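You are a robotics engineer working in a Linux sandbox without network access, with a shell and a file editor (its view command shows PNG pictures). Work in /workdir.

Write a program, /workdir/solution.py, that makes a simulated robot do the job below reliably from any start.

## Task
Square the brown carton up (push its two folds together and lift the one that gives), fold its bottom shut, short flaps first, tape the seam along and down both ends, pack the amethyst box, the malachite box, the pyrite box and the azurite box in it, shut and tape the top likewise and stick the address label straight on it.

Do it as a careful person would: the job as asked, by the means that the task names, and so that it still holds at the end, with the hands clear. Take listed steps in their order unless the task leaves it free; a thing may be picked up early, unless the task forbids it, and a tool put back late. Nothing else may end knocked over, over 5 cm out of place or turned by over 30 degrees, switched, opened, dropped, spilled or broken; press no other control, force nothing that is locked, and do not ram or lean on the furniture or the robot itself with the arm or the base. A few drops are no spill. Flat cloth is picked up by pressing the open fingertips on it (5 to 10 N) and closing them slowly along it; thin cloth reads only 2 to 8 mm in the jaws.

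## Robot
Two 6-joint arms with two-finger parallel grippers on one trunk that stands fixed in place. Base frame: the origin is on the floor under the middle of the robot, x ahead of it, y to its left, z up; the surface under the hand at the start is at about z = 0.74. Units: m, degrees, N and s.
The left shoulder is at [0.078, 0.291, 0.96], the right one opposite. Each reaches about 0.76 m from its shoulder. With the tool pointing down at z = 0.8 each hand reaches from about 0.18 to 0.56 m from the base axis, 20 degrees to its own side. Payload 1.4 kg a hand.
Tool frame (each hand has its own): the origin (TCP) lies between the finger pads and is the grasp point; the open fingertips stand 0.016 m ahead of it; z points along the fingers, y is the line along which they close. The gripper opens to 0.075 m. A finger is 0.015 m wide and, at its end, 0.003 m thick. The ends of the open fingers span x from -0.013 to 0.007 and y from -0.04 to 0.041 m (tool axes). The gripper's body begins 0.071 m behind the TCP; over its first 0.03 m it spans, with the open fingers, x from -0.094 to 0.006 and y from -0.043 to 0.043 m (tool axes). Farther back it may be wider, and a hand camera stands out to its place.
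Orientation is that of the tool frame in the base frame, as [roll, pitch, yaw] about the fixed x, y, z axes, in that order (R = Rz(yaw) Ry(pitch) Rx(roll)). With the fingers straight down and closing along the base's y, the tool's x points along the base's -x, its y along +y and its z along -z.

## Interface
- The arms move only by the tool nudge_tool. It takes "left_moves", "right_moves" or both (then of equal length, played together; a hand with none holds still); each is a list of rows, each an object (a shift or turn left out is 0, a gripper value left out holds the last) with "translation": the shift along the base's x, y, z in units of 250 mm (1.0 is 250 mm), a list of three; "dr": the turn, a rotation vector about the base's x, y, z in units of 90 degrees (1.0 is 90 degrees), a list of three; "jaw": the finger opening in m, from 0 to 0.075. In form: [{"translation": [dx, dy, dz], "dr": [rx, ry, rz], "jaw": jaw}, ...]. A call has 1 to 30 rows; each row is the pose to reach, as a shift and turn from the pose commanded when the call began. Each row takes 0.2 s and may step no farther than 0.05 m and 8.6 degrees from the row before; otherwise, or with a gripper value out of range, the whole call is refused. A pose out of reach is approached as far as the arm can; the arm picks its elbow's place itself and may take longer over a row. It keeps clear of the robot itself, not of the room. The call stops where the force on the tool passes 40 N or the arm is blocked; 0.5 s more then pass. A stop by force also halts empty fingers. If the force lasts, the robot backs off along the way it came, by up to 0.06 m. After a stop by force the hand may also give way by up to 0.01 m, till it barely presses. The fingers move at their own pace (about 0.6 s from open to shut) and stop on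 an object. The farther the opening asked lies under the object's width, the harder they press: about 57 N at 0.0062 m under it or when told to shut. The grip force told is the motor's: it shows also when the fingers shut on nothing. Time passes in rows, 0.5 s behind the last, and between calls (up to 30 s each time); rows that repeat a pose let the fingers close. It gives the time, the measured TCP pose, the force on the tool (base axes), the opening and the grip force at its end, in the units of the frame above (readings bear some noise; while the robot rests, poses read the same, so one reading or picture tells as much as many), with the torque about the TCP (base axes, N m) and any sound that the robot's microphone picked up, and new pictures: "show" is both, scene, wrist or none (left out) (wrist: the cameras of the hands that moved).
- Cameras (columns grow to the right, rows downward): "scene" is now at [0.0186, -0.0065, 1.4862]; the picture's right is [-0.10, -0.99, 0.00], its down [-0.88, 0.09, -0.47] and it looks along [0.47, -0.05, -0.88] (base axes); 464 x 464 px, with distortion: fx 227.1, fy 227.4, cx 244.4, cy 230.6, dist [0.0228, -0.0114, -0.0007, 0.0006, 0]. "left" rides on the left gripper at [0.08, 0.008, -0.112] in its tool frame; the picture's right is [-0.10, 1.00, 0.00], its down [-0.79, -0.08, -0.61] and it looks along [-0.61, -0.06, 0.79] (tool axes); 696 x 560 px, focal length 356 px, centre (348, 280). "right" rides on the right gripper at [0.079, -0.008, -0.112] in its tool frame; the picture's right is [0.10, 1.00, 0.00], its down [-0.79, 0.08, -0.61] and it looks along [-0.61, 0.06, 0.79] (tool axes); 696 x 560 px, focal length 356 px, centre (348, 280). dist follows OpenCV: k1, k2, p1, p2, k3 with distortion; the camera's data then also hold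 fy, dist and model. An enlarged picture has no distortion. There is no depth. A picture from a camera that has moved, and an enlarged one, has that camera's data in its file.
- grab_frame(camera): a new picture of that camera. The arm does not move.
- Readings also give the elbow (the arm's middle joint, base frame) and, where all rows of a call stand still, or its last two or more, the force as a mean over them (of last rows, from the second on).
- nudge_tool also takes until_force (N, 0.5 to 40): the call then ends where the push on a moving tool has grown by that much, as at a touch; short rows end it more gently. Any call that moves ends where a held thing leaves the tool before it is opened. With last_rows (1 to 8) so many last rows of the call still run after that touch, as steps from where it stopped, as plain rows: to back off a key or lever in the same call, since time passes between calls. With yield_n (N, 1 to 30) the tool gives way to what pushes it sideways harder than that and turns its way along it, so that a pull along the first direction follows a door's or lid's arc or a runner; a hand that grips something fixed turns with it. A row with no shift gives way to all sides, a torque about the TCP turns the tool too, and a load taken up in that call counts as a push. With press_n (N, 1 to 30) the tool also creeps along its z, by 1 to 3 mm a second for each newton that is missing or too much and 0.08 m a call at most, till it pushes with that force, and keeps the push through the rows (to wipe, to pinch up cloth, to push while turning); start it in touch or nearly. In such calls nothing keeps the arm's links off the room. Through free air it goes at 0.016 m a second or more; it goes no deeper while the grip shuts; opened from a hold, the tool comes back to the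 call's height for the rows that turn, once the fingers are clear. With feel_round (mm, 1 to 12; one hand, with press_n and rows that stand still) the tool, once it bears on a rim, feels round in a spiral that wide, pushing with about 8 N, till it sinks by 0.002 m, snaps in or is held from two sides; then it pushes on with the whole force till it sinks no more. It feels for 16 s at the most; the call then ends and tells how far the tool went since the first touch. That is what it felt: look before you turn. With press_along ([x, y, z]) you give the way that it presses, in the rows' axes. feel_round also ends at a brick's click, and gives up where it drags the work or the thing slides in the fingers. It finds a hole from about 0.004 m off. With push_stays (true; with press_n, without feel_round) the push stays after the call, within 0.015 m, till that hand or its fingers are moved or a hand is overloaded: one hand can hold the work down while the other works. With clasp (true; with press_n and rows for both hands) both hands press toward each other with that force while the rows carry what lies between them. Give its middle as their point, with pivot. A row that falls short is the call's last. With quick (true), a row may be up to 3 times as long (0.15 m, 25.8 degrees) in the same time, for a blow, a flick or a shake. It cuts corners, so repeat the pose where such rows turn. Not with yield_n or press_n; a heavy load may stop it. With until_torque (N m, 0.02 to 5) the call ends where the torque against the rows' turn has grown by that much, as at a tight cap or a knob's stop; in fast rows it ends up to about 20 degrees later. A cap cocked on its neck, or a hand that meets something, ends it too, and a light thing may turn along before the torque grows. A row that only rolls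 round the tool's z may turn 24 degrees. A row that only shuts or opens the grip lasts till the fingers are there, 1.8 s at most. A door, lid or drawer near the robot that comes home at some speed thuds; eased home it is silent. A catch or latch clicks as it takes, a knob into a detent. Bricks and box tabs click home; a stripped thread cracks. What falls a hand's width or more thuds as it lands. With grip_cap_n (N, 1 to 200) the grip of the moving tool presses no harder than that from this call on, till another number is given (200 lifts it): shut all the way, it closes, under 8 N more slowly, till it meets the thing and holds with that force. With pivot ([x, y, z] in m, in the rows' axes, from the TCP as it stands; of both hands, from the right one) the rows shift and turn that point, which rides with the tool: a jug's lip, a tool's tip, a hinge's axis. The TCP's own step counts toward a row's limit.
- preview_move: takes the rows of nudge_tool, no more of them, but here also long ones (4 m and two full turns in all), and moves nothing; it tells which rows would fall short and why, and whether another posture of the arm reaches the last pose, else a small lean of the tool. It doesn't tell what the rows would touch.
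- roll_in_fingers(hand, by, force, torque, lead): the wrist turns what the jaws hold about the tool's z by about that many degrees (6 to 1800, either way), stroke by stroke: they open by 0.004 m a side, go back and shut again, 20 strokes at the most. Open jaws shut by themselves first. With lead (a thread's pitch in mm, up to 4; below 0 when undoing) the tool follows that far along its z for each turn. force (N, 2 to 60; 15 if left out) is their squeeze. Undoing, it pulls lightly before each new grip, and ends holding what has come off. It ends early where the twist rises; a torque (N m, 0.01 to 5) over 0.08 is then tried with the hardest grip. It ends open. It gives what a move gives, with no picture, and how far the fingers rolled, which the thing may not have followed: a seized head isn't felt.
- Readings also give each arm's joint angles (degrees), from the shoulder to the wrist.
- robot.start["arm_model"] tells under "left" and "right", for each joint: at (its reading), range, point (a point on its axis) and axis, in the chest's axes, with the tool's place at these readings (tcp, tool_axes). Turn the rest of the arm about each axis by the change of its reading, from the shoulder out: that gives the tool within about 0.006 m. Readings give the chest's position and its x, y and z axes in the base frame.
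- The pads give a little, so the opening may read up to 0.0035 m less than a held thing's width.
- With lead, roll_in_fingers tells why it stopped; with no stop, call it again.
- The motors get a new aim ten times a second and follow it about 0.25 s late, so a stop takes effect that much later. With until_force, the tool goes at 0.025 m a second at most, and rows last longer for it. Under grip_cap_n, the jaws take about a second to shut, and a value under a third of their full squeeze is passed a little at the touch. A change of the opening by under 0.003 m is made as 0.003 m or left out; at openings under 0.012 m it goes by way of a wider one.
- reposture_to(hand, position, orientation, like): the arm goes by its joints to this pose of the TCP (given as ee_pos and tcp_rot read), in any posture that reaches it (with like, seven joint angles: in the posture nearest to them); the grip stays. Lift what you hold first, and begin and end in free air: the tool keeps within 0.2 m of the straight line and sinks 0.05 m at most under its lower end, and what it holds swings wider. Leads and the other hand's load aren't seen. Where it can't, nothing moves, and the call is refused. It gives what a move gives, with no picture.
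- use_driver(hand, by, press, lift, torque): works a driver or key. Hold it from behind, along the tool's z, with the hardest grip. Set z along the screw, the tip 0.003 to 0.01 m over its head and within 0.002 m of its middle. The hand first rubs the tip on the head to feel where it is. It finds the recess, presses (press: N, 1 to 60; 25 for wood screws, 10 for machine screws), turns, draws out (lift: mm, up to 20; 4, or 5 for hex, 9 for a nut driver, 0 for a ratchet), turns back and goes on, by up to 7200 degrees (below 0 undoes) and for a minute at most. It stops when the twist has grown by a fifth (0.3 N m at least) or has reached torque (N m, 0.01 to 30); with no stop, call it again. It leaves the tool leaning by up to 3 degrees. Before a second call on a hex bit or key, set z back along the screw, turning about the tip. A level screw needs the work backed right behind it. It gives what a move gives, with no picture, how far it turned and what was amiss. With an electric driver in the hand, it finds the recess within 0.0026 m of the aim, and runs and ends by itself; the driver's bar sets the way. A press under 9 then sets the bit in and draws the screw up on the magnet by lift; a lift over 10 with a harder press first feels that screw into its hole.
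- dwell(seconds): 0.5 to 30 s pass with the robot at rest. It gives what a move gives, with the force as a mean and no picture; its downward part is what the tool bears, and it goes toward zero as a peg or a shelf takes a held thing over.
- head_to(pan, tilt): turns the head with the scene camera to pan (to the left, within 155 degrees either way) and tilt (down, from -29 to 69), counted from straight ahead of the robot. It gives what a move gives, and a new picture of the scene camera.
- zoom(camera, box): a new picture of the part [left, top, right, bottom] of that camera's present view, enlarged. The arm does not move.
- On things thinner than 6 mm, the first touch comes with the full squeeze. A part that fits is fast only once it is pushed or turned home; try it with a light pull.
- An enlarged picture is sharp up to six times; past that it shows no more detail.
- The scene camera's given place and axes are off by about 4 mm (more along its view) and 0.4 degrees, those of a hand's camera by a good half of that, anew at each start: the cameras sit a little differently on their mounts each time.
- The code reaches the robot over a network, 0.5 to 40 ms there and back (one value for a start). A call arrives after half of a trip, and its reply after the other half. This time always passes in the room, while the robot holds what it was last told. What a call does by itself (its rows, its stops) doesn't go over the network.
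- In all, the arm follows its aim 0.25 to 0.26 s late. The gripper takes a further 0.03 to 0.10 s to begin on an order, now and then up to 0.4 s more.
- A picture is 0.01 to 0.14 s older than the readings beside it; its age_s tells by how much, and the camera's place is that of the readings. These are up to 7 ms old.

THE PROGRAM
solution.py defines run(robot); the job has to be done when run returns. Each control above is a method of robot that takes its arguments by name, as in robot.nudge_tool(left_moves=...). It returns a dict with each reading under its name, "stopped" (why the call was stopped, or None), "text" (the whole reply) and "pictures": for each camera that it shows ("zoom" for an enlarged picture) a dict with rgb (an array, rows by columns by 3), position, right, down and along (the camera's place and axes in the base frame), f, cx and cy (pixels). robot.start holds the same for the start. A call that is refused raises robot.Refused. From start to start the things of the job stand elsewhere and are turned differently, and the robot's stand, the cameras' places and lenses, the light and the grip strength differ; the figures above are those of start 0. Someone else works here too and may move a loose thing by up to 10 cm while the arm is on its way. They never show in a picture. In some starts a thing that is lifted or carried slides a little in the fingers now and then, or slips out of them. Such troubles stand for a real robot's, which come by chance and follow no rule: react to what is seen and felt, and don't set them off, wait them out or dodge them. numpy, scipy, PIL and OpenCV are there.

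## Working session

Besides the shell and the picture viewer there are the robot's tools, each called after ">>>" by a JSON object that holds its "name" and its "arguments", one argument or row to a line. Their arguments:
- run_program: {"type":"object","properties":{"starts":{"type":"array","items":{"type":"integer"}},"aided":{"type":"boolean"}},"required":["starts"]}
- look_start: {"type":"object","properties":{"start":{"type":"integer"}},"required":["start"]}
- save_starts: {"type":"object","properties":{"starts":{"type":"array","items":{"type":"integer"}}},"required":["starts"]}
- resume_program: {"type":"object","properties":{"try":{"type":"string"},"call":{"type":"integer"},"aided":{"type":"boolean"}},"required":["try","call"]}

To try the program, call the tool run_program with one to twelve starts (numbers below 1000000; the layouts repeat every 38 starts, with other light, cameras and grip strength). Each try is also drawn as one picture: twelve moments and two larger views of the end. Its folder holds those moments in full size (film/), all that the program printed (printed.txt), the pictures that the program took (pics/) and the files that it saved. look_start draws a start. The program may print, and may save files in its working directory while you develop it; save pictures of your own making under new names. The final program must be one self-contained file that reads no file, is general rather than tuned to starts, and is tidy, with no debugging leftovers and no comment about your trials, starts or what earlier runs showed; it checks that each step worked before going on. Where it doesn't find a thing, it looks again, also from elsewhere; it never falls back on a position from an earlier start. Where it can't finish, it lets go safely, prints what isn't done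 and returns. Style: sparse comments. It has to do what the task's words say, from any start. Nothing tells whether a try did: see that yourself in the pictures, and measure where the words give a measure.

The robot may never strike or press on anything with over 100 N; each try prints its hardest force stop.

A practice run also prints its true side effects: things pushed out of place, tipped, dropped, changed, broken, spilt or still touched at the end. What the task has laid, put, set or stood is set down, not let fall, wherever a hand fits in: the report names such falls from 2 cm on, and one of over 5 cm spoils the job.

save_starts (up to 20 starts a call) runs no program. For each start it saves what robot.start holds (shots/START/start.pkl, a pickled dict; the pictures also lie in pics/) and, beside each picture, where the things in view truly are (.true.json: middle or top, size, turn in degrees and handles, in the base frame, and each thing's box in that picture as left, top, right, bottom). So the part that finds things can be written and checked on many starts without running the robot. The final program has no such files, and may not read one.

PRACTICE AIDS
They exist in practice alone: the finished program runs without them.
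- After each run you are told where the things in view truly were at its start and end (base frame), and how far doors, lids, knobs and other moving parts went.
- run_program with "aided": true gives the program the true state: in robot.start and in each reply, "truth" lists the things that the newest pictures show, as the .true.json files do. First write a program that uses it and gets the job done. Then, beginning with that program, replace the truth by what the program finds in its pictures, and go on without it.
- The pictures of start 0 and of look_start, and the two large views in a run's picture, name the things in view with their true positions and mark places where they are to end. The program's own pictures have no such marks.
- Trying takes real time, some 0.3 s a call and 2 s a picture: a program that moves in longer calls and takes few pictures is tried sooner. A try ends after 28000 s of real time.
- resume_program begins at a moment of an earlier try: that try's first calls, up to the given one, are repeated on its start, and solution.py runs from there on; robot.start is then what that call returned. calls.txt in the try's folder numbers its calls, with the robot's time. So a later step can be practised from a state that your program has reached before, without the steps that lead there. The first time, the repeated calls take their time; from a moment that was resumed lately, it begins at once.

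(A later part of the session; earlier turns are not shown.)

```bash
cd /workdir && cat src/f_open.py src/g_flaps.py
```

```text
# ------------------------------------------------------ opening the carton

class Folds:
    """Fingertips at both folds of the flat carton.

    It only gives to a push between its two layers. At the fold that stays, closed tips on the table meet that
    height; at the other, the hand leans with its fingers a little apart, one on the table and one at the fold.
    """
    JAW = 0.012

    def __init__(self, bot, carton, along, lean=26):
        self.bot, self.carton, self.along, self.lean = bot, carton, along, lean
        self.stay, self.lift = ('right', 'left') if carton.turned else ('left', 'right')
        self.side = SIDE[self.stay]
        self.across = carton.right * self.side
        self.foot = carton.place((along, 0, TABLE)) - self.across * 0.175
        self.at = {self.stay: vec(-0.003, -0.003 * self.side, 0.016), self.lift: vec(-0.003, (self.JAW / 2 + 0.003) * self.side, 0.016)}
        self.floor = {self.stay: 0.003, self.lift: 0.008}

    def points(self, angle, out=0.0):
        fold = self.foot + self.across * (0.21 + 0.14 * cos(angle) + out) + UP * 0.14 * sin(angle)
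        return {self.stay: self.foot - self.across * out + UP * self.floor[self.stay], self.lift: fold + UP * self.floor[self.lift]}

    def pose(self, hand, P, side, force):
        return self.bot.pose(hand, P, down(self.carton.yaw, 0, -side * SIDE[hand]), self.JAW * (hand == self.lift), self.at[hand], force)

    def goal(self, angle, force=0.0, out=0.0, up=0.0, bear=0.0):
        P = self.points(angle, out)
        push = unit(P[self.stay] - P[self.lift]) * force - UP * bear * 0.6 * (angle == 0)
        return {self.stay: self.pose(self.stay, P[self.stay] + UP * up, np.interp(angle, (30, 80), (26, 34)), self.across * force - UP * bear),
                self.lift: self.pose(self.lift, P[self.lift] + UP * up, self.lean, push)}

    def span(self):
        return np.linalg.norm(self.bot.point('left', self.at['left']) - self.bot.point('right', self.at['right']))

    def balls(self):
        balls = [self.bot.balls(h, pose) for h, pose in self.goal(0, out=0.02).items()]
        return np.vstack([m for m, _ in balls]), np.concatenate([r for _, r in balls])

    def reach(self):
        return min(room(h, pose) for angle, force, up in ((0, 0, 0.04), (10, 20, 0), (92, 4, 0))
                   for h, pose in self.goal(angle, force, up=up).items())


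def between(a, b, t):
    return replace(a, centre=a.centre + (b.centre - a.centre) * t, yaw=a.yaw + (b.yaw - a.yaw) * t)


def opened(flat):
    return replace(flat, centre=flat.centre + flat.right * (0.07 if flat.turned else -0.07), stance='lying')


def plan_folds(job):
    """Where the flat is best opened, and the balls that fill the room which this takes."""
    bot, flat, fixed = job.bot, job.carton, job.blocks(job.carton, *job.boxes.values())
    side = -1 if flat.turned else 1
    ideal = job.spot + vec(0.02, -0.03 - 0.07 * side, 0)
    rim = dots(rectangle(0.118, 0.177, TABLE + 0.005), 0.025)[0]
    leaning = np.array([(x, (0.18 + d) * side, TABLE + d) for x in np.linspace(-0.118, 0.118, 9) for d in (0.015, 0.033, 0.055, 0.075)])

    def rate(there, along):
        folds = Folds(bot, there, along)
        clasp = Clasp(opened(there).middle + there.ahead * -0.026 * side, there.yaw, -22 if side > 0 else 6).goal(bot, out=0.025, up=0.03)
        card = np.vstack([between(flat, there, t).place(rim) for t in (0.35, 0.7, 1)] + [there.place(leaning)])
        middles, radii = folds.balls()
        balls = np.vstack([middles, card]), np.r_[radii, np.full(len(card), -0.006)]
        reach = min(folds.reach(), *(room(h, pose) + 4 for h, pose in clasp.items()))
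        cost = (sum(gap(*balls, box.blocks()) < 0.012 for box in job.boxes.values())
                + 300 * max(0, 0.016 - gap(*balls, fixed)) + 0.3 * max(0, 10 - reach)
                + 100 * max(0, job.table_from + 0.07 - min(there.centre[0], folds.foot[0] + 0.045))
                + 4 * apart(there.centre, ideal) + 0.01 * abs(there.yaw) + 3 * abs(along) + 0.4 * (there is not flat))
        return cost, folds, balls
    places = [flat] + [replace(flat, centre=ideal + vec(x, y, 0), yaw=yaw) for x in np.arange(-0.08, 0.061, 0.02)
                       for y in np.arange(-0.1, 0.101, 0.02) for yaw in (-12, 0, 12)]
    return min((rate(there, along) for there in places for along in (-0.035, 0)), key=lambda r: r[0])[1:]


def on_flat(bot, flat, force=np.zeros(3), up=0.0):
    """Closed fingertips on top of the flat carton."""
    goal = {}
    for h, s in SIDE.items():
        P = flat.place((-0.03, 0.075 * s, TABLE + 0.013 + up))
        more = np.clip((apart(P, (0.06, 0.3 * s)) - 0.45) * 8, 0, 1)
        goal[h] = bot.pose(h, P, down(0, 8 + 12 * more, -(22 + 6 * more) * s), 0, vec(0, 0, 0.016), force)
    return goal


def slide_flat(job, there):
    bot, flat = job.bot, job.carton
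    job.travel(on_flat(bot, flat, up=0.03))
    bot.settle(*HANDS)
    press = -UP * 4
    drag = press + (there.centre - flat.centre) / max(apart(there.centre, flat.centre), 0.02) * 3.5
    bot.go(on_flat(bot, flat), on_flat(bot, flat, press), step=0.008)
    bot.go(*[on_flat(bot, between(flat, there, t), drag) for t in np.linspace(0, 1, 5)], step=0.01)
    bot.go(on_flat(bot, there, press / 2), on_flat(bot, there), on_flat(bot, there, up=0.04), step=0.01)
    job.carton = there


def come_to_folds(job):
    """Makes room, slides the flat to its place and brings the hands over its folds."""
    for _ in range(4):
        folds, balls = plan_folds(job)
        if clear_boxes(job, balls):
            continue
        for _ in range(3):
            if job.carton.differs(folds.carton, 0.009, 4):
                slide_flat(job, folds.carton)
            job.travel(folds.goal(0, out=0.02, up=0.06))
            job.bot.settle(*HANDS)
            job.carton, score = fit(job.look(level(job.carton.centre, 0.76), 0.55), job.carton, 0.04, 10)
            if score < 0.42 or not job.carton.differs(folds.carton, 0.011, 5):
                break
        if score >= 0.42 and job.boxes_stay():
            return Folds(job.bot, job.carton, folds.along, (26, 24, 28, 22, 27)[job.attempt % 5])
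        job.look_round()
    raise Trouble('there is no room to open the carton')


def push_open(job):
    bot, folds = job.bot, come_to_folds(job)
    stay, lift = folds.stay, folds.lift

    def give_up(why, *angles):
        bot.go(*[folds.goal(a, 6, bear=2) for a in angles], folds.goal(0), folds.goal(0, out=0.015), step=0.012)
        raise Trouble(why)
    bot.go(folds.goal(0, out=0.02, up=0.012), hold=1)
    bot.go(folds.goal(0, out=0.02, up=-0.008), step=0.007)
    felt = {h: bot.point(h, folds.at[h])[2] - TABLE for h in HANDS}
    if any(felt[h] > folds.floor[h] + 0.007 + 0.002 * job.attempt for h in HANDS):
        raise Trouble('something lies under the fingers')
    folds.floor = felt
    bot.go(folds.goal(0, 2, bear=2.5), folds.goal(0, 5, bear=3), folds.goal(0, 8, bear=5), step=0.008)
    flat = folds.span()
    for angle, force, bear in ((5, 14, 5), (6, 20 + min(job.attempt, 3), 5), (16, 17, 4), (30, 12, 3), (45, 8, 2)):
        if folds.span() < 0.312 - 0.0005 * angle:
            give_up('a finger slipped off its fold')
        bot.go(folds.goal(angle, force, bear=bear), step=0.012, turn=4)
    if flat - folds.span() < 0.012:
        give_up('the carton did not open', 30, 15, 0)
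    bot.go(*[folds.goal(angle, force, bear=2) for angle, force in ((60, 6), (75, 5), (92, 4))], step=0.012, turn=4)
    job.carton = opened(job.carton)

    # Leaned well past square for a while, the creases spring back to square.
    def corner(angle, force, up=0.0):
        return {lift: folds.pose(lift, folds.points(angle)[lift] + UP * up, np.interp(angle, (92, 125), (folds.lean, 12)),
                                 -(UP + folds.across * 0.35 * (angle < 125)) * force)}
    bot.go(corner(94, 5), step=0.01)
    bot.go({stay: folds.goal(92, out=0.012)[stay]}, {stay: folds.goal(92, out=0.025, up=0.05)[stay]})
    job.park(stay)
    bot.go(*[corner(angle, 6) for angle in (105, 120, 132, 140)], step=0.012)
    bot.wait(10)
    bot.go(corner(125, 3), corner(110, 0, 0.002), corner(95, 0, 0.004), corner(85, 0, 0.008), corner(80, 0, 0.05), step=0.012)


def square_up(job):
    if job.carton.stance == 'flat':
        push_open(job)
    job.park()
    job.see_carton()


@dataclass(frozen=True, eq=False)
class Clasp:
    """Closed fingertips on both end walls.

    pitch turns the hands about the line between them. The right one is set off by askew and the left one
    against it, so that their push shears the carton.
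    """
    point: np.ndarray
    yaw: float
    pitch: float = 0.0
    askew: tuple = (0, 0, 0)

    def goal(self, bot, force=0.0, out=0.0, up=0.0, bear=0.0):
        goal, turn = {}, rot(UP, self.yaw)
        for h, s in SIDE.items():
            P = self.point + turn @ (EY * (LENGTH / 2 + 0.0025 + out) - self.askew) * s + UP * up
            goal[h] = bot.pose(h, P, turn @ rot(EY, self.pitch) @ down(0, 0, -32 * s), 0, vec(0, -0.003 * s, 0.015),
                               turn @ EY * -s * force + UP * bear)
        return goal


def take_by_ends(job, grip, force, **how):
    """Clasps the carton at a point that is counted from its middle."""
    def clasp():
        return Clasp(job.carton.middle + rot(UP, job.carton.yaw) @ grip, job.carton.yaw, **how)
    bot = job.bot
    job.hover(lambda: clasp().goal(bot, out=0.025), 0.03)
    bot.go(clasp().goal(bot, out=0.02))
    bot.settle(*HANDS)
    bot.go(clasp().goal(bot), clasp().goal(bot, force), step=0.008)
    return clasp()


def let_go(bot, clasp):
    bot.go(clasp.goal(bot), clasp.goal(bot, out=0.025), step=0.01)
    bot.go(clasp.goal(bot, out=0.035, up=0.03))


def tip_over(job, way, weight=np.zeros(3), askew=np.zeros(3), **state):
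    """A quarter turn ahead or back: lifts the carton beside its centre of weight, so that it swings round with the wrists,
    and rolls it down over its edge on to the work spot."""
    bot, force = job.bot, 3.5
    carton, there = job.carton, replace(job.carton, centre=job.spot, yaw=0, skew=0, **state)
    grip = vec(-0.024 * way, 0, weight[2] + 0.004)
    end = there.middle + rot(EY, 90 * way) @ grip

    def utmost(point, yaw, pitches):
        fine = [p for p in pitches if min(room(h, pose) for h, pose in Clasp(point, yaw, p).goal(bot, out=0.03, up=0.03).items()) > 4]
        return fine[0] if fine else pitches[-1]
    ahead, back = np.arange(-39, -10, 3), np.arange(21, 0, -3)
    first = utmost(carton.middle + rot(UP, carton.yaw) @ grip, carton.yaw, ahead if way > 0 else back)
    last = utmost(end, 0, back if way > 0 else ahead)
    start = take_by_ends(job, grip, force, pitch=first, askew=askew)
    carton, job.carton = job.carton, there
    half = WALL / 2 + FLAP if there.stance == 'lying' else WIDTH / 2
    top = level(end - EX * way * 0.035, TABLE + np.hypot(half, end[2] - TABLE) + 0.018)

    def held(point, angle, yaw=0.0):
        return Clasp(point, yaw, last, rot(EY, angle * way) @ askew)
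    bot.go(held((start.point + top) / 2 + UP * 0.008, 40, start.yaw / 2).goal(bot, force, bear=0.2),
           held(top, 75).goal(bot, force, bear=0.35), step=0.008, turn=4)
    for _ in range(2):
        point = (bot.point('left') + bot.point('right')) / 2
        swing = way * find_swing(job.look(point - UP * 0.03, 0.42), carton, grip, point, way * np.arange(20, 161, 10))
        print('   swung', swing, first, last)
        if swing < 104:
            break
        last -= way * min(swing - 85, 40)
        bot.go(held(top, 90).goal(bot, force, bear=0.35), turn=4)
    edge = level(end - EX * way * half * (1 if swing < 90 else -1), TABLE)
    roll = [held(edge + rot(EY, (a - 90) * way) @ (end - edge), a) for a in np.linspace(swing, 90, 5)]
    bot.go(replace(roll[0], point=level(roll[0].point, top[2])).goal(bot, force, bear=0.35), step=0.008)
    bot.go(*[clasp.goal(bot, force, bear=-0.4) for clasp in roll], step=0.008)
    let_go(bot, roll[-1])
    job.see_carton()


def stand_up(job):
    """The fingertips bear against the creases, which would let the carton sag."""
    if job.carton.stance == 'lying':
        job.front_is_near = not job.carton.turned
        way = 1 if job.front_is_near else -1
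        tip_over(job, way, askew=UP * 0.005 * way, stance='bottom up')
    straighten(job)


def turn_upright(job):
    if job.carton.stance == 'bottom up':
        tip_over(job, 1, UP * -0.011, stance='lying')
    if job.carton.stance == 'lying':
        tip_over(job, 1, stance='upright', flaps=UNFOLDED)
        job.front_is_near = not job.front_is_near


def straighten(job, yaw=0.0):
    """Slides the standing carton back to the work spot, and square, where it has drifted."""
    for _ in range(3):
        skew = job.carton.skew
        if not job.carton.differs(Thing(job.spot, yaw), 0.018, 7) and -5 < skew < 12:
            return
        askew = EX * (0.018 if skew < -3 else 0.005 * (job.carton.stance == 'bottom up' and skew < 6))
        take_by_ends(job, np.zeros(3), 3, pitch=-14, askew=askew)
        job.carton = replace(job.carton, centre=job.spot, yaw=yaw, skew=0)
        there = Clasp(job.carton.middle, yaw, -14, askew)
        job.bot.go(there.goal(job.bot, 3), step=0.01, turn=3)
        let_go(job.bot, there)
        job.see_carton()


def cheeks(bot, M, yaw, force=0.0, out=0.0):
    """Closed fingertips on both long walls, for any yaw from 0 to -180."""
    def through(*values):
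        return np.interp(-yaw, (0, 90, 180), values)
    more = max(0, M[0] - 0.39) * 250
    axes = {'left': down(through(0, -10, 0), through(33, 18, 25 + more), through(-33, -35, -47)),
            'right': down(0, through(5 + more, 10, 33), 33)}
    return {h: bot.pose(h, M - heading(yaw) * SIDE[h] * (WIDTH / 2 + 0.008 + out) - UP * 0.018, axes[h], 0,
                        force=heading(yaw) * SIDE[h] * force) for h in HANDS}


def turn_round(job):
    """Turns the shut carton end for end."""
    bot = job.bot
    job.hover(lambda: cheeks(bot, job.carton.at(), job.carton.yaw, out=0.025), 0.045)
    M, yaw = job.carton.at(), job.carton.yaw
    there = level(job.spot, M[2])
    bot.go(cheeks(bot, M, yaw, out=0.025))
    bot.settle(*HANDS)
    bot.go(cheeks(bot, M, yaw), cheeks(bot, M, yaw, 3), step=0.012)
    bot.go(*[cheeks(bot, M + (there - M) * t, yaw + (-190 - yaw) * t, 3) for t in np.linspace(0, 1, 30)[1:]], turn=7)
    free = cheeks(bot, there, -190, out=0.02)
    bot.go(free, {h: raised(pose, 0.045) for h, pose in free.items()}, step=0.015)
    job.front_is_near = not job.front_is_near
    job.carton = replace(job.carton, centre=job.spot, yaw=10)
    job.park()
    job.see_carton(wide=True)
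    straighten(job)


# ------------------------------------------------------------------- flaps

def short_flaps(bot, carton, angle, force):
    """The inner fingertip of each open hand on its short flap."""
    goal, reach = {}, np.interp(angle, (30, 80), (0.056, 0.046))
    for h in HANDS:
        s = SIDE[h]
        inward = carton.right * s
        way, push = inward * sin(angle) + UP * cos(angle), inward * cos(angle) - UP * sin(angle)
        R = down(carton.yaw, 14, -s * np.interp(angle, (30, 110), (24, 4)))
        goal[h] = bot.pose(h, carton.at(-s * LENGTH / 2, -0.022, -0.004) + way * reach - push * 0.006, R, 0.075,
                           vec(-0.003, -s * 0.039, 0.013), push * force)
    return goal


def fold_short_flaps(job):
    """Folds both in and nips each to its wall for a while, which sets the crease so far that they stay down."""
    bot = job.bot
    job.hover(lambda: short_flaps(bot, job.carton, -25, 0), 0.03)
    carton = job.carton

    def nip(depth, jaw, force):
        return {h: bot.pose(h, carton.at(-SIDE[h] * 0.102, -0.022, -depth), down(carton.yaw, 14, -4 * SIDE[h]), jaw, force=-UP * force)
                for h in HANDS}
    bot.go(short_flaps(bot, carton, -20, 0))
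    bot.settle(*HANDS)
    bot.go(*[short_flaps(bot, carton, a, f) for a, f in ((-5, 0), (5, 2), (20, 3.5), (40, 4), (60, 4.5), (80, 4.5), (100, 4), (125, 4))], step=0.01)
    for jaw in (0.055, 0.03, 0.014):
        bot.go(nip(0.036, jaw, 2), hold=2, grip_cap_n=12)
    bot.wait(12)
    bot.go(nip(0.03, 0.075, 1), hold=3)
    bot.go(*[short_flaps(bot, carton, a, 0) for a in (110, 90, 70)], step=0.008)
    bot.go({h: bot.shifted(h, UP * 0.06) for h in HANDS})
    job.carton = replace(carton, flaps=(0, 98, 0, 98))


def long_flaps(carton, angle):
    """For each hand the place of its fingertip, its axes and the way that it pushes: left the near flap, right the far one.

    The fingers push with their sides, which don't slip, so that neither flap can run ahead.
    """
    reach, thick = np.interp(angle, (50, 90), (0.056, 0.05)), np.interp(angle, (0, 40), (0.011, 0.006))
    touch = {}
    for h, tilt in (('left', 0), ('right', max(0, carton.centre[0] - 0.38) * 170)):
        s = SIDE[h]
        inward = carton.ahead * s
        way, push = inward * sin(angle) + UP * cos(angle), inward * cos(angle) - UP * sin(angle)
        hinge = carton.at(-s * np.interp(angle, (20, 45, 85), (-0.008, 0, 0.004)), -s * WIDTH / 2)
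        touch[h] = hinge + way * reach - push * thick, rot(carton.right, tilt) @ down(carton.yaw - 90 * s, 52), push
    return touch


def fold_long_flaps(job):
    bot = job.bot
    force = {h: 0.0 for h in HANDS}

    def goal(angle, share=1.0):
        return {h: bot.pose(h, P, R, 0, force=(push - UP * 0.25 * cos(angle)) * force[h] * share)
                for h, (P, R, push) in long_flaps(job.carton, angle).items()}
    job.hover(lambda: goal(-22), 0.04)
    bot.go(goal(-20))
    bot.settle(*HANDS)
    for angle, least in ((-5, 0), (3, 2), (12, 4), (24, 5), (36, 5), (48, 5), (60, 5), (75, 5), (90, 5)):
        force = {h: max(force[h], least) for h in HANDS}
        for _ in range(3):
            bot.go(goal(angle), step=0.012)
            lag = {h: (P - bot.point(h)) @ push for h, (P, _, push) in long_flaps(job.carton, angle).items()}
            if angle > 0:
                force = {h: np.clip(force[h] + 100 * lag[h], 0, 11) for h in HANDS}
            if max(lag.values()) < 0.008:
                break
        if max(lag.values()) > 0.024:
            bot.go(goal(0, 0.3), goal(-20, 0), step=0.01)
            raise Trouble('the long flaps catch on the short ones')
    bot.go(goal(92, 1.3))
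    bot.wait(12)
    bot.go(goal(80, 0.7), goal(65, 0.3), goal(50, 0), goal(30, 0), step=0.008)
    bot.go({h: bot.shifted(h, UP * 0.04) for h in HANDS})
    job.carton = replace(job.carton, flaps=(54, 98, 54, 98))


def fold_shut(job):
    for fold in (fold_short_flaps, fold_long_flaps):
        straighten(job)
        fold(job)
        job.park()
        job.see_carton()
```

```bash
cd /workdir && cat src/h_boxes.py src/i_tape.py src/j_label.py src/z_run.py
```

```text
# ------------------------------------------------------------------- boxes

GRIP_AT = vec(0, 0, 0.008)
GRIP_Z = TABLE + BOX[2] - 0.006


@dataclass(frozen=True)
class Grip:
    """A way to take a box; turn is counted from fingers that close across its width."""
    hand: str
    turn: float
    lean: float = 0.0
    side: float = 0.0

    @property
    def span(self):
        return BOX[1] if self.turn % 180 == 0 else BOX[0]

    def pose(self, bot, box, back=0.0, jaw=None, force=None):
        R = down(box.yaw + self.turn, self.lean, self.side)
        return bot.pose(self.hand, box.place(UP * GRIP_Z) - unit(R[:, 2] - UP) * back, R, jaw, GRIP_AT, force)

    def margin(self, bot, box, blocks):
        """Above 0 where the hand can reach the box so and keeps clear of the blocks."""
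        poses = [self.pose(bot, box, back, min(self.span + 0.022, 0.075)) for back in (0, 0.055)]
        reach = min(room(self.hand, pose) for pose in poses)
        if reach < 0:
            return reach - 100
        return min(reach - 5, 1000 * min(gap(*bot.balls(self.hand, pose), blocks) for pose in poses) - 6)

    def merit(self, bot, box, blocks):
        return min(self.margin(bot, box, blocks), 4) - abs(self.lean) / 15 - abs(self.side) / 8 - (self.hand == 'right') - (self.span > 0.05)


PACKING_GRIPS = [Grip('left', turn, lean) for turn in (0, 180) for lean in (0, 8, -8)]
OTHER_GRIPS = [Grip(hand, turn, lean, side) for hand in HANDS for turn in (0, 180, 90, -90)
               for lean in (0, 15, -15, 30, -30, 42) for side in (0, 12, -12, 22, -22)]


def take_box(job, name, grips):
    """Lifts a box, with the hand's own camera for the last of the way; gives the grip."""
    bot = job.bot
    for _ in range(3):
        box = job.boxes[name]
        grip = max(grips, key=lambda g: g.merit(bot, box, job.blocks(box)))
        hand, jaw = grip.hand, min(grip.span + 0.022, 0.075)
        if grip.margin(bot, box, job.blocks(box)) < -12:
            raise Trouble(f'the {name} box cannot be reached')
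        job.park(*(h for h in HANDS if h != hand))
        job.travel({hand: grip.pose(bot, box, 0.055, jaw)})
        bot.settle(hand)
        pic = job.look_from(hand)
        seen, score = fit(pic, box, 0.022, 12, 0.012)
        if score > 0.55 and shows_box(pic, name, seen):
            break
        job.look_round()
    else:
        raise Trouble(f'the {name} box does not stay put')
    bot.go({hand: grip.pose(bot, seen, 0.028, jaw)})
    bot.settle(hand)
    bot.go({hand: grip.pose(bot, seen, 0, jaw)}, step=0.01)
    bot.settle(hand)
    bot.grip(hand, 0, rows=7, grip_cap_n=12)
    if abs(bot.width(hand) - grip.span) > 0.007:
        bot.grip(hand, jaw)
        raise Trouble(f'the {name} box is not in the fingers')
    R = grip.pose(bot, seen)[1]
    corners = np.array([(x, y, z) for x in (-0.02, 0.02) for y in (-0.011, 0.011) for z in (-0.013, -0.003)])
    bot.load[hand] = (np.column_stack([corners @ rot(UP, seen.yaw).T @ R + GRIP_AT, np.full(8, 0.014)]),)
    del job.boxes[name]
    bot.go({hand: grip.pose(bot, seen, 0.055)}, step=0.012)
    return grip


def check_held(job, grip):
    if abs(job.bot.width(grip.hand) - grip.span) > 0.007:
        raise Trouble('a box slipped from the fingers')


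def plan_move(job, name, balls):
    """A place for a box where it is out of the way and easy to take, and a grip that brings it there."""
    bot, box = job.bot, job.boxes[name]
    near, crowded = job.blocks(box), job.blocks(box) + room_for_work(job)
    pic = job.look((0.4, 0.2, TABLE), 0.7)
    plain = cv2.blur(((np.abs(pic.light) < 0.55) & (np.abs(pic.yellow - 0.35) < 0.2)).astype(np.float32), (3, 3))
    patch = np.array([(x, y, TABLE) for x in np.linspace(-0.04, 0.04, 7) for y in np.linspace(-0.04, 0.04, 7)])

    def cost(trial):
        nearest = min(distance(trial.centre, other) for other in (job.label, job.gun, *job.boxes.values()) if other is not box)
        if trial.centre[0] < job.table_from + 0.03 or nearest < 0.055 or distance(trial.centre, job.carton) < 0.04:
            return np.inf
        seen = trial.place(patch)[pic.shows(trial.place(patch), job.blocks())]
        return (apart(trial.centre, (0.36, 0.2)) + 2 * max(0, 0.085 - nearest) + in_the_way(job, trial, balls, crowded, 0.008)
                + (1 - pic.sample(plain, seen).mean() if len(seen) > 20 else 0.2))
    places = [Box(vec(x, y, 0), yaw) for x in np.arange(0.22, 0.55, 0.025) for y in np.arange(-0.05, 0.43, 0.025) for yaw in (0, -45)]
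    places = sorted(((cost(trial), trial) for trial in places), key=lambda rated: rated[0])
    plans = []
    for grip in sorted(OTHER_GRIPS, key=lambda g: -g.merit(bot, box, near))[:8]:
        fits = ((price, there) for price, trial in places if price < np.inf
                for there in (trial, replace(trial, yaw=trial.yaw + 180)) if grip.margin(bot, there, near) > 0)
        price, there = next(fits, (np.inf, None))
        plans.append((price - 0.05 * grip.merit(bot, box, near), there, grip))
    price, there, grip = min(plans, key=lambda plan: plan[0])
    if there is None:
        raise Trouble(f'there is no free place for the {name} box')
    return there, grip


def room_for_work(job):
    return Carton(job.spot, 0, 'upright').blocks()


def in_the_way(job, box, balls, blocks, spare=0.0):
    return (gap(*balls, box.blocks()) < 0.012 + spare or distance(job.spot, box) < 0.145 + spare
            or max(grip.margin(job.bot, box, blocks) for grip in PACKING_GRIPS) < spare * 400)


def move_box(job, name, there, grip):
    bot, hand = job.bot, grip.hand
    take_box(job, name, [grip])
    job.travel({hand: grip.pose(bot, there, 0.055)}, pace=0.025)
    check_held(job, grip)
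    bot.go({hand: grip.pose(bot, there, 0.012)}, {hand: grip.pose(bot, there, 0, force=-UP * 3)}, step=0.008)
    bot.load[hand] = ()
    bot.grip(hand, min(grip.span + 0.02, 0.075))
    bot.go({hand: grip.pose(bot, there, 0.06)}, step=0.015)
    job.boxes[name] = there


def clear_boxes(job, balls=(np.zeros((1, 3)), 0.0)):
    """Moves the boxes that lie in the way, or where they could not be taken for packing; tells whether there were any."""
    moved = False
    for name in sorted(job.boxes, key=lambda n: apart(job.boxes[n].centre, (0.06, 0.3))):
        if in_the_way(job, job.boxes[name], balls, job.label.blocks() + room_for_work(job)):
            job.park()
            move_box(job, name, *plan_move(job, name, balls))
            moved = True
    if moved:
        job.look_round()
    return moved


PACKING_YAW = 30
# Row, and how far to the right a box goes down and is let go: the second of a row slides up to the first.
# So all keep to the middle, where the short flaps don't reach.
SLOTS = ((-1, 0.022, 0.022), (-1, -0.05, -0.028), (1, 0.022, 0.022), (1, -0.05, -0.028))


def stow_pose(bot, grip, carton, row, right, outward, height):
    """The left hand with its camera outside the nearer long wall, leaning only as far as its reach asks."""
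    P = carton.at(right, outward * row, height - carton.hinge)
    for side in range(0, 29, 2):
        pose = bot.pose('left', P, rot(carton.ahead, -side) @ down(carton.yaw - 90 * (1 + row), grip.lean), None, GRIP_AT)
        if room('left', pose) > 6:
            break
    return {'left': pose}


def stow(job, grip, row, first, last):
    bot = job.bot
    rest, over = GRIP_Z + 0.008, (-0.015, 0.012, 0.96)

    def path(carton, *points):
        return [stow_pose(bot, grip, carton, row, *point) for point in points]

    def rise(carton, right):
        bot.go(*path(carton, (right, 0.037, 0.81), (right, 0.035, 0.85), (right / 2, 0.022, 0.895), over), step=0.015)
    for _ in range(3):
        job.travel(path(job.carton, over)[0], pace=0.025)
        bot.settle('left')
        check_held(job, grip)
        seen, score = fit_rim(job.look_from('left'), job.carton)
        print('   stow', round(score, 2), mm(rot(UP, -seen.yaw) @ (seen.centre - job.carton.centre)), round(seen.yaw - job.carton.yaw))
        if score > 0.28:
            bot.go(*path(seen, (first / 2, 0.012, 0.925), (first, 0.022, 0.895), (first, 0.036, 0.855)), step=0.015)
            bot.settle('left')
            bot.go(*path(seen, (first, 0.038, 0.82), (first, 0.038, rest + 0.004)), step=0.008, hold=1)
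            print('   at', mm(rot(UP, -seen.yaw) @ (bot.point('left', GRIP_AT) - seen.centre)))
            if bot.point('left', GRIP_AT)[2] - seen.centre[2] < rest + 0.018:
                break
            rise(seen, first)
        job.park('left')
        job.see_carton()
    else:
        raise Trouble('a box does not go into the carton')
    bot.go(*path(seen, (last, 0.038, rest + 0.002), (last, 0.038, rest - 0.004)), step=0.006)
    print('   at', mm(rot(UP, -seen.yaw) @ (bot.point('left', GRIP_AT) - seen.centre)))
    check_held(job, grip)
    bot.load['left'] = ()
    bot.grip('left', BOX[1] + 0.007, rows=5)
    rise(seen, last)
    job.look_from('left')
    print('   in', inside(bot))


def pack(job):
    straighten(job, PACKING_YAW)
    job.look_round()
    while job.boxes:
        margins = {name: max(grip.margin(job.bot, box, job.blocks(box)) for grip in PACKING_GRIPS) for name, box in job.boxes.items()}
        name = max(margins, key=margins.get)
        if margins[name] < -3 and clear_boxes(job):
            continue
        stow(job, take_box(job, name, PACKING_GRIPS), *SLOTS[len(job.packed)])
        job.packed.append(name)
        job.park()
        job.see_carton()


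# -------------------------------------------------------------------- tape

GUN_WEIGHT, GUN_BALANCE = UP * 4.5, vec(0.02, -0.005, -0.003)
GUN_BALLS = np.array([(*(ROLL + heading(a) * 0.028), 0.028) for a in range(0, 360, 60)]
                     + [(0.105, -0.025, 0, 0.028), (0.135, -0.04, 0, 0.028), (0.14, -0.005, 0, 0.028)]
                     + [(x, -0.017, 0, 0.015) for x in (-0.14, -0.11)])


@dataclass(frozen=True, eq=False)
class GunGrip:
    """Where the right hand holds the handle, and its axes, in those of the gun."""
    at: np.ndarray
    axes: np.ndarray

    def pose(self, bot, origin, G, jaw=None, push=None):
        """Without a push the table bears the gun."""
        P, R = origin + G @ self.at, G @ self.axes
        if push is None:
            return {'right': bot.pose('right', P, R, jaw, np.zeros(3))}
        torque = np.cross(G @ (ROLLER - self.at), push) + np.cross(G @ (GUN_BALANCE - self.at), GUN_WEIGHT)
        return {'right': bot.pose('right', P, R, jaw, np.zeros(3), push + GUN_WEIGHT, torque)}

    def over(self, bot, gun, up=0.0, jaw=None, held=False):
        return self.pose(bot, gun.place(UP * (GUN_Z + up)), rot(UP, gun.yaw), jaw, np.zeros(3) if held else None)

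    def reach(self, bot, gun):
        return min(room('right', self.over(bot, gun, up, held=held)['right']) for up, held in ((0, False), (0.06, False), (0.05, True)))

    def in_hand(self, point):
        return (point - self.at) @ self.axes


# The wrist can bring the gun to the carton only with the second grip, and it takes that only on a gun that points well to the left.
CARRYING = [GunGrip(vec(-0.07, -0.017, 0), down(0, lean)) for lean in (20, 8, 32, -4)]
WORKING = GunGrip(vec(-0.055, -0.017, 0), down(0, 12) @ rot(UP, 180))


def take_gun(job, grip):
    bot = job.bot
    for _ in range(3):
        job.travel(grip.over(bot, job.gun, 0.06, 0.06))
        bot.settle('right')
        seen, score = fit(job.look_from('right'), job.gun, 0.022, 10, 0.012)
        print('   gun', round(score, 2), mm(seen.centre - job.gun.centre), round(seen.yaw - job.gun.yaw))
        if score > 0.4:
            break
        job.look_round()
    else:
        raise Trouble('the tape gun does not stay put')
    bot.go(grip.over(bot, seen, 0.025))
    bot.settle('right')
    bot.go(grip.over(bot, seen), step=0.012)
    if abs(bot.grip('right', 0, rows=6, grip_cap_n=200) - 0.021) > 0.005:
        bot.grip('right', 0.06)
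        raise Trouble('the tape gun is not in the fingers')
    job.gun, job.gun_grip = None, grip
    bot.load['right'] = (np.column_stack([grip.in_hand(GUN_BALLS[:, :3]), GUN_BALLS[:, 3]]),)
    bot.go(grip.over(bot, seen, 0.005, held=True), grip.over(bot, seen, 0.03, held=True), step=0.015)


def put_gun(job, there):
    bot, grip = job.bot, job.gun_grip
    job.travel(grip.over(bot, there, 0.03, held=True), pace=0.03)
    bot.go(grip.over(bot, there, 0.002, held=True), grip.over(bot, there), step=0.008)
    bot.load['right'] = ()
    job.gun, job.gun_grip = there, None
    bot.grip('right', 0.06)
    bot.go(grip.over(bot, there, 0.06), step=0.02)


def move_gun(job, there):
    take_gun(job, max(CARRYING, key=lambda grip: min(grip.reach(job.bot, job.gun), grip.reach(job.bot, there), 10)))
    put_gun(job, there)


def gun_stand(job):
    """Where the gun lies between its uses."""
    def cost(gun):
        return (max(0, 12 - WORKING.reach(job.bot, gun)) + max(0, 12 - CARRYING[0].reach(job.bot, gun)) + 0.02 * gun.yaw
                + 200 * max(0, 0.26 - distance(job.spot, gun)) + 300 * max(0, job.table_from + 0.06 - gun.centre[0])
                + 10 * apart(gun.centre, job.gun_home.centre))
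    return min((Gun(vec(x, y, 0), yaw) for x in np.arange(0.38, 0.57, 0.03) for y in np.arange(-0.53, -0.35, 0.03)
                for yaw in (42, 50, 60)), key=cost)


def rolling(bot, carton, right, up, push=np.zeros(3), off=np.zeros(3)):
    """The gun head down, its roller at this place in the plane of the seam."""
    G = rot(carton.ahead, 5) @ np.column_stack([-UP, carton.right, -carton.ahead])
    return WORKING.pose(bot, carton.at(right, 0, up) + off - G @ ROLLER, G, push=push)


def holding(bot, carton, up, jaw, force):
    """The left hand with a finger on each long flap."""
    return {'left': bot.pose('left', carton.at(-0.01, 0, up), down(carton.yaw - 90, 40), jaw, vec(-0.003, 0, 0.015), force)}


def stroke(job):
    """Rolls up the right end wall and along the seam past its middle."""
    bot = job.bot
    wall, top = LENGTH / 2 + 0.0025 + ROLLER_RADIUS, CARD + ROLLER_RADIUS
    job.travel(rolling(bot, job.carton, 0.21, 0.05), pace=0.03)
    job.see_carton()
    bot.go(rolling(bot, job.carton, 0.165, -0.042))
    end = bot.point('right', WORKING.in_hand(ROLLER + UP * 0.025))
    seen = find_roller(job.look(end, 0.2), end)
    if seen is None:
        raise Trouble('the roller of the tape gun is not to be seen')
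    bias = end - seen + job.carton.ahead * (0, 0, 0.009, -0.009)[job.attempt % 4]
    print('   roller', mm(bias))

    job.travel(holding(bot, job.carton, 0.075, 0.06, np.zeros(3)))
    bot.settle('left')
    bot.go(*[holding(bot, job.carton, up, jaw, -UP * force) for up, jaw, force in
             ((0.046, 0.06, 0), (0.036, 0.052, 6), (0.024, 0.044, 11), (0.012, 0.038, 13), (0.002, 0.036, 17))], step=0.008, hold=1)
    job.see_carton(flaps=SHUT)
    carton, lag = job.carton, np.zeros(3)

    def miss(right, up):
        return carton.at(right, 0, up) + bias - bot.point('right', WORKING.in_hand(ROLLER))

    def gun(right, up, inward=0.0, downward=0.0):
        return rolling(bot, carton, right, up, -carton.right * inward - UP * downward, bias + lag)

    def both(right, up, inward=0.0, downward=0.0):
        return {**gun(right, up, inward, downward), **holding(bot, carton, 0.002, 0.036, carton.right * inward - UP * 17)}

    def bring(right, up):
        for _ in range(3):
            bot.go(both(right, up), step=0.015)
            if np.linalg.norm(miss(right, up)) < 0.005:
                break
            lag[:] = np.clip(lag + miss(right, up), -0.03, 0.03)
        lag[:] = carton.ahead * (lag @ carton.ahead)
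    bring(wall + 0.015, -0.046)
    bot.go(both(wall, -0.046), both(wall, -0.046, 6.5), step=0.008, hold=1)
    bot.go(both(wall, 0, 6.5), step=0.005, hold=1)
    bot.go(both(wall + 0.004, 0), both(wall, top + 0.024), step=0.01)
    bring(0.095, top + 0.014)
    bot.go(both(0.095, top), both(0.095, top, 0, 7), step=0.008, hold=1)
    if miss(0.095, top)[2] > 0.022:
        raise Trouble('the roller slid off the end')
    bot.go(both(0.03, top, 1, 7.5), step=0.006)
    bot.go(holding(bot, carton, 0.004, 0.036, -UP * 8), holding(bot, carton, 0.01, 0.036, np.zeros(3)),
           holding(bot, carton, 0.04, 0.036, np.zeros(3)), step=0.015)
    job.park('left')
    bot.go(gun(-0.045, top, 0, 7.5), step=0.006)
    bot.go(gun(-0.04, top), gun(-0.02, top + 0.04), step=0.012)
    bot.go(gun(0.2, 0.06))


def end_is_taped(job):
    bot, carton = job.bot, job.carton
    job.travel({'right': bot.pose('right', carton.at(0.115, 0, 0.045), down(carton.yaw + 90, 25), 0.075)})
    bot.settle('right')
    close = job.look_from('right')
    job.park()
    pic = job.see_carton()
    return taped_depth(close, job.carton) > 0.04 and seam_is_taped(pic, job.carton, np.arange(-0.01, 0.096, 0.015))


def tape_end(job):
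    stand = gun_stand(job)
    straighten(job)
    job.park('left')
    if job.gun.differs(stand, 0.04, 20) or WORKING.reach(job.bot, job.gun) < 3:
        move_gun(job, stand)
    take_gun(job, WORKING)
    stroke(job)
    put_gun(job, stand)
    if not end_is_taped(job):
        raise Trouble('the tape did not take')


def return_gun(job):
    job.gun = job.find('tape gun', find_gun, job.gun, 0.4)
    if job.gun.differs(job.gun_home, 0.02, 10):
        move_gun(job, job.gun_home)
        job.park()
        job.gun = job.find('tape gun', find_gun, job.gun, 0.4)
    if job.gun.differs(job.gun_home, 0.03, 18):
        raise Trouble('the tape gun is not back in its place')


# ------------------------------------------------------------------- label

def pinching(bot, P, yaw, jaw=None):
    """The left hand slanting down to P with one finger over the other."""
    return {'left': bot.pose('left', P, frame(heading(yaw) * cos(30) - UP * sin(30), -UP), jaw, vec(-0.003, 0, 0.016))}


def take_label(job):
    bot = job.bot

    def at(label, inward, up=0.0, jaw=None):
        return pinching(bot, label.place((inward - LABEL[0] / 2, 0, LABEL_Z + up)), label.yaw, jaw)
    job.park()
    for _ in range(3):
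        job.label = job.find('label', find_label, job.label, 0.35)
        job.travel(at(job.label, -0.035, 0.03, 0.03))
        bot.go(at(job.label, -0.025, 0.005))
        bot.settle('left')
        seen, score = fit(job.look_from('left'), job.label, 0.018, 10, 0.014)
        print('   label', round(score, 2), mm(seen.centre - job.label.centre), round(seen.yaw - job.label.yaw))
        if score > 0.5:
            break
        job.park()
    else:
        raise Trouble('the label does not stay put')
    bot.go(at(seen, -0.012))
    bot.settle('left')
    bot.go(at(seen, 0.016), step=0.008)
    bot.grip('left', 0, rows=6, grip_cap_n=200)
    bot.go(*[at(seen, inward, up) for inward, up in ((0, 0.005), (-0.02, 0.01), (-0.05, 0.02), (-0.09, 0.045), (-0.11, 0.09))], step=0.01)
    job.look(level(job.label.centre, LABEL_Z), 0.4)


def stick_label(job):
    """Lays it along the seam, on the front wall's side; the right hand presses it on before the left lets go."""
    bot = job.bot
    ahead = -0.021 if job.front_is_near else 0.021

    def lay(carton, right, up, jaw=None):
        return pinching(bot, carton.at(right - 0.043, ahead, up + 0.002), carton.yaw - 90, jaw)

    def press(right, aside, up, force):
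        return {'right': bot.pose('right', job.carton.at(right, ahead + aside, up + 0.002), down(job.carton.yaw, 10, 25), 0, force=-UP * force)}
    straighten(job)
    take_label(job)
    job.travel(lay(job.carton, 0.02, 0.09), pace=0.025)
    bot.settle('left')
    seen, score = fit(job.look_from('left'), job.carton, 0.02, 10, 0.014)
    print('   lay', round(score, 2), mm(seen.centre - job.carton.centre), round(seen.yaw - job.carton.yaw))
    job.look(job.carton.at(), 0.35)
    if score < 0.3:
        job.see_carton()
        seen = job.carton
    bot.go(*[lay(seen, right, up) for right, up in ((0.022, 0.07), (0.012, 0.05), (0.004, 0.03), (0, 0.012), (0, 0.006))], step=0.008)
    job.labelled = True
    job.travel(press(0.035, 0, 0.04, 0))
    bot.go(press(0.035, 0, 0.004, 0), press(0.035, 0, 0, 5), step=0.012)
    bot.go(lay(seen, 0, 0.008, 0.01), hold=3)
    bot.go(lay(seen, -0.04, 0.012), step=0.006)
    bot.go(lay(seen, -0.08, 0.06))
    job.park('left')
    for right, aside in ((0.035, 0), (0, 0), (-0.04, 0)):
        if right != 0.035:
            bot.go(press(right, aside, 0.02, 0), press(right, aside, 0, 0), press(right, aside, 0, 5), step=0.015)
        bot.go(press(right, aside, 0, 0), press(right, aside, 0.02, 0), step=0.015)
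    job.park()
    pic = job.see_carton()
    label = find_label([pic], job.carton.hinge + 0.003)
    print('   stuck', label and (mm(label.centre - job.carton.centre), round(label.yaw - job.carton.yaw)))


STEPS = (survey, calibrate, square_up, stand_up, fold_shut, tape_end, turn_round, tape_end, turn_upright, pack,
         fold_shut, tape_end, turn_round, tape_end, return_gun, stick_label)


def run(robot):
    job = Job(robot)
    for step in STEPS:
        step(job)
```

```bash
cd /workdir && cat src/zz_dev.py tools/build.py tools/logs.sh tools/vis.py tools/show.py tools/ed.py tools/ck.py; ls tries 2>/dev/null | tail -8; ls; ls exp
```

```text
import pickle, glob, builtins, traceback, os
np.set_printoptions(precision=3, suppress=True, linewidth=200)
def log(*a):
    with open('log.txt', 'a') as f: builtins.print(*a, file=f)
print = log
KNOWN = {}
def truth(b):
    d = {t['name'].replace('brown carton', 'C'): t for t in b.now.get('truth') or []}; KNOWN.update(d); return d
def tcarton(d):
    for a, c in (('C', 'C back wall'), ('C left wall', 'C right wall'), ('C left top flap', 'C right top flap'), ('C left bottom flap', 'C right bottom flap'), ('C front top flap', 'C back top flap'), ('C front bottom flap', 'C back bottom flap')):
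        if a in d and c in d: k = 'pivot' if 'flap' in a else 'centre'; return (vec(*d[a][k]) + vec(*d[c][k])) / 2
def tstate(b):
    d = truth(b); m = tcarton(d); s = '' if m is None else 'C' + mm(m)
    if 'C' in d: s += f" y{d['C']['yaw']:.0f} t{d['C']['tilt']}"
    g = lambda n: f"{d[n]['now']:.0f}" if n in d else '?'
    s += ' W' + g('C left wall')
    for e in ('bottom', 'top'): s += f' {e[0].upper()}' + '/'.join(g(f'C {w} {e} flap') for w in ('left', 'right', 'front', 'back'))
    return s
def inside(b):
    d = truth(b)
    if 'C inside' not in KNOWN: return '?'
    c = KNOWN['C inside']; P = vec(*c.get('centre', c.get('top'))); yaw = wrap(c['yaw'] - 90, 180)
    return ' '.join(f"{n[:3]}{mm((rot(UP, -yaw) @ (vec(*d[n + ' box']['centre']) - level(P))) * vec(1, -1, 1))}y{wrap(d[n + ' box']['yaw'] - yaw, 180):.0f}" for n in BOXES if n + ' box' in d and apart(d[n + ' box']['centre'], P) < 0.12)
def mm(v): return '[' + ' '.join(f'{x*1000:.0f}' for x in v) + ']'
def caller():
    return '<'.join(f.name for f in traceback.extract_stack()[::-1] if f.name[0] not in '<_' and f.name not in ('caller', 'go', 'play', 'run', 'look', 'attempt'))[:48]
def rollpos(b):
    if JOB.gun_grip is not WORKING: return ''
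    c = JOB.carton; d = b.point('right', WORKING.in_hand(ROLLER)) - c.at(); return 'R' + mm((d @ c.right, d @ c.ahead, d[2]))
_play = Bot.play
def _p(self, paths, **o):
    for h, path in paths.items():
        w = min(path, key=lambda p: room(h, p))
        if room(h, w) < 1.5: log('   !! reach', caller(), h, round(room(h, w)), np.round(joints(h, w[0], w[1])[0]))
    try: _play(self, paths, **o)
    finally:
        with open('moves.txt', 'a') as f: builtins.print(f"{self.now['t']:.0f}", caller()[:30], *[f"{h[0]}{mm(self.point(h))} e{mm(self.read(h)[0]-self.aim[h][0])} w{self.width(h)*1000:.0f}" for h in paths], rollpos(self), tstate(self), self.now.pop('sound', ''), file=f)
Bot.play = _p
_Pic = Picture.__init__
def _pi(self, data, shade=None): _Pic(self, data, shade); self.data = data
Picture.__init__ = _pi
SHOTS = []
def _keep(job, pic, kind):
    os.makedirs('looks', exist_ok=True); b = job.bot
    n = f"looks/{b.now['t']:07.1f}_{len(SHOTS):03d}.pkl"; SHOTS.append(n)
    pickle.dump(dict(data=pic.data, shade=pic.shade, who=caller(), kind=kind, now={k: v for k, v in b.now.items() if k not in ('pictures', 'text')},
                     offset={h: v.copy() for h, v in b.offset.items()}, things=freeze(dict(carton=job.carton, gun=job.gun, label=job.label, **job.boxes))), open(n, 'wb'))
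    return pic
def freeze(o):
    if isinstance(o, Thing): return ('THING', type(o).__name__, dict(o.__dict__))
    if isinstance(o, Picture): return ('PIC', o.data)
    if isinstance(o, dict): return {k: freeze(v) for k, v in o.items()}
    return o
def thaw(o):
    if isinstance(o, tuple) and len(o) and isinstance(o[0], str) and o[0] == 'THING': return globals()[o[1]](**o[2])
    if isinstance(o, tuple) and len(o) and isinstance(o[0], str) and o[0] == 'PIC': return Picture(o[1])
    if isinstance(o, dict): return {k: thaw(v) for k, v in o.items()}
    return o
_look, _lookf, _see = Job.look, Job.look_from, Job.see_carton
Job.look = lambda self, *a: _keep(self, _look(self, *a), 'scene')
Job.look_from = lambda self, h: _keep(self, _lookf(self, h), h)
_fc = find_carton
def find_carton(pic, guess, wide):
    r = _fc(pic, guess, wide); b = JOB.bot; m = tcarton(truth(b))
    e = '' if r is None or m is None else mm((r.centre + KNOWN.get('cam', 0) - m)[:2])
    sc = fit(pic, r or guess, 0.001, 0.5)[1]
    log(f"  {b.now['t']:.0f} see {caller()[12:]}", r and f'{mm(r.centre[:2])} y{r.yaw:.0f} s{r.skew:.0f}', f'sc{sc:.2f} err{e}', tstate(b))
    return r
def _key(b): return (round(b.now['t'], 1), *b.now['left_ee_pos'], *b.now['right_ee_pos'])
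def run(robot):
    global JOB
    job = JOB = Job(robot); b = job.bot; first = 0
    if b.now['t'] > 1:
        for fn in sorted(glob.glob('/workdir/runs/*/ck_*.pkl'))[::-1]:
            ck = pickle.load(open(fn, 'rb'))
            if abs(ck['key'][0] - b.now['t']) < 0.35 and np.allclose(ck['key'][1:], _key(b)[1:], atol=0.0012):
                job.__dict__.update(thaw(ck['job'])); b.__dict__.update(ck['bot']); KNOWN.update(ck['known']); first = ck['i']; log('resumed', fn); break
        else: log('NO CHECKPOINT'); return
    for i, step in enumerate(STEPS):
        if i < first: continue
        pickle.dump(dict(key=_key(b), i=i, known=KNOWN, job=freeze({k: v for k, v in job.__dict__.items() if k not in ('robot', 'bot')}),
                         bot={k: v for k, v in b.__dict__.items() if k not in ('robot', 'now')}), open(f'ck_{i:02d}.pkl', 'wb'))
        if i >= LAST: break
        log(f"== {i} {step.__name__} t={b.now['t']}")
        try: DO(job, step)
        except Exception as e:
            log('FAILED', repr(e) if isinstance(e, Trouble) else traceback.format_exc()[-900:]); log(tstate(b)); job.look((0.42, -0.1, 0.8), 0.8); return
        if i == 0 and b.now.get('truth'):
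            d = truth(b); es = [vec(*d[n + ' box']['centre']) - k.centre for n, k in job.boxes.items() if n + ' box' in d]
            KNOWN['cam'] = level(np.mean(es, axis=0)) if es else np.zeros(3)
            if CHEAT:
                for h in HANDS: b.offset[h] = KNOWN['cam'].copy()
            log('  cam', mm(KNOWN['cam'][:2]), 'flat', mm(job.carton.centre[:2]), round(job.carton.yaw), job.carton.turned, 'spot', mm(job.spot[:2]), 'edge', round(job.table_from, 2), 'gun', mm(job.gun.centre[:2]), round(job.gun.yaw))
        if step is calibrate: log('  offsets', *[mm(b.offset[h]) for h in HANDS])
    log('end', b.now['t'], tstate(b))
def DO(job, step):
    for job.attempt in range(4):
        try: return step(job)
        except Trouble as e:
            log('  TROUBLE', e)
            if step is not square_up or job.attempt == 3: raise
            job.bot.go({h: job.bot.shifted(h, UP * 0.05) for h in HANDS}); job.look_round()
LAST = 99; CHEAT = False
#!/usr/bin/env python3
# build.py            final program;   build.py dev [python lines...]   with the dev hooks
import sys,glob
parts=[f for f in sorted(glob.glob('/workdir/src/*.py')) if len(sys.argv)>1 or 'zz_' not in f]
s=''.join(open(f).read() for f in parts)+''.join(a+'\n' for a in sys.argv[2:])
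compile(s,'solution.py','exec')
open('/workdir/solution.py','w').write(s)
print('built',len(s.splitlines()),'lines')
#!/bin/bash
# logs.sh [run number] : logs of the newest run (env W width, G grep -v pattern)
cd /workdir/runs; n=${1:-$(ls | tail -1 | cut -d_ -f1)}
for d in ${n}_*; do echo "##### $d"; grep -v "${G:-^XXX}" $d/log.txt | cut -c1-${W:-150}; tail -5 $d/printed.txt 2>/dev/null | grep -v '^$' | cut -c1-200; done
import glob,pickle,time,sys,json
exec(''.join(open(f).read() for f in sorted(glob.glob('/workdir/src/[a-x]*.py'))))
np.set_printoptions(precision=4,suppress=True,linewidth=200)
def draw(pic,things,k=1.0,pitch=0.006):
    im=cv2.resize(np.clip(pic.rgb,0,255).astype('u1'),None,fx=k,fy=k,interpolation=cv2.INTER_CUBIC)
    for t in things:
        if t is None: continue
        for u,v in pic.pixel(t.place(outline(pic,t,pitch)[0])): cv2.circle(im,(int(((u+.5)*k-.5)*8),int(((v+.5)*k-.5)*8)),5,(0,255,255),-1,cv2.LINE_AA,3)
    return im
def sheet(ims,cols,w=None,fn='/tmp/m.png'):
    h0,w0=ims[0].shape[:2]; w=w or w0; ims=[cv2.resize(i,(w,w*h0//w0),interpolation=cv2.INTER_AREA) for i in ims]
    while len(ims)%cols: ims.append(ims[0]*0)
    cv2.imwrite(fn,np.vstack([np.hstack(ims[i:i+cols]) for i in range(0,len(ims),cols)])[:,:,::-1])
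# show.py RUN pattern [indices...] : saved looks with the believed things drawn in
import sys
exec(open('/workdir/tools/vis.py').read())
def thaw(o): return globals()[o[1]](**o[2]) if o else None
def looks(run,pat=''):
    out=[]
    for f in sorted(glob.glob(f'/workdir/runs/{run}/looks/*.pkl')):
        d=pickle.load(open(f,'rb'))
        if pat in d['kind']+' '+d['who']: d['pic']=Picture(d['data'],d['shade']); d['things']={k:thaw(v) for k,v in d['things'].items()}; d['f']=f[-15:-4]; out.append(d)
    return out
if __name__=='__main__' and len(sys.argv)>1:
    ls=looks(sys.argv[1],sys.argv[2]); print(len(ls)); ls=[ls[int(i)] for i in sys.argv[3:]] or ls
    print([(d['f'],d['who'][:14]) for d in ls])
    ims=[cv2.resize(draw(d['pic'],[] if os.environ.get('P') else d['things'].values()),(560,500)) for d in ls] if (os:=__import__('os')) else 0
    sheet(ims,min(3,len(ims)),int(os.environ.get('W',460)))
def sub(p,a,b,new):
    p='/workdir/src/'+p+'.py'; s=open(p).read(); i=s.index(a); j=s.index(b,i+1) if b else len(s); open(p,'w').write(s[:i]+new+s[j:])
def rep(p,a,b):
    p='/workdir/src/'+p+'.py'; s=open(p).read(); assert s.count(a)==1,(p,a,s.count(a)); open(p,'w').write(s.replace(a,b))
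#!/usr/bin/env python3
# ck.py RUN : call numbers at which the steps begin
import sys,re
d='/workdir/runs/'+sys.argv[1]; calls=[(int(l.split()[0]),float(l.split()[1])) for l in open(d+'/calls.txt') if l[:1].isdigit()]
out=[]
for l in open(d+'/log.txt'):
    m=re.match(r'== (\d+) (\w+) t=([\d.]+)',l)
    if m and float(m[3])>0: t=float(m[3]); out.append(f"{m[1]} {m[2]}:{max((c for c in calls if abs(c[1]-t)<=min(abs(k[1]-t) for k in calls)+1e-6),key=lambda c:c[0])[0]}")
print(' | '.join(out),'| last',calls[-1])
exp
old
pics
runs
shots
solution.py
src
start0
tools
cl1.py
cl2.py
fl1.py
fl2.py
fl3.py
fl4.py
fl5.py
fl6.py
fl7.py
fold.py
fr.py
gr1.py
gr2.py
gr3.py
gr4.py
gr5.py
gun0.py
gun1.py
gun2.py
gun3.py
hf1.py
hk1.py
hk2.py
lb1.py
lb2.py
op0.py
op1.py
op2.py
op3.py
shape.py
sq1.py
sq2.py
sq3.py
sq4.py
st0.py
st1.py
st2.py
survey.py
tp0.py
tp1.py
tp2.py
tp3.py
tp4.py
tp5.py
yw0.py
yw1.py
```

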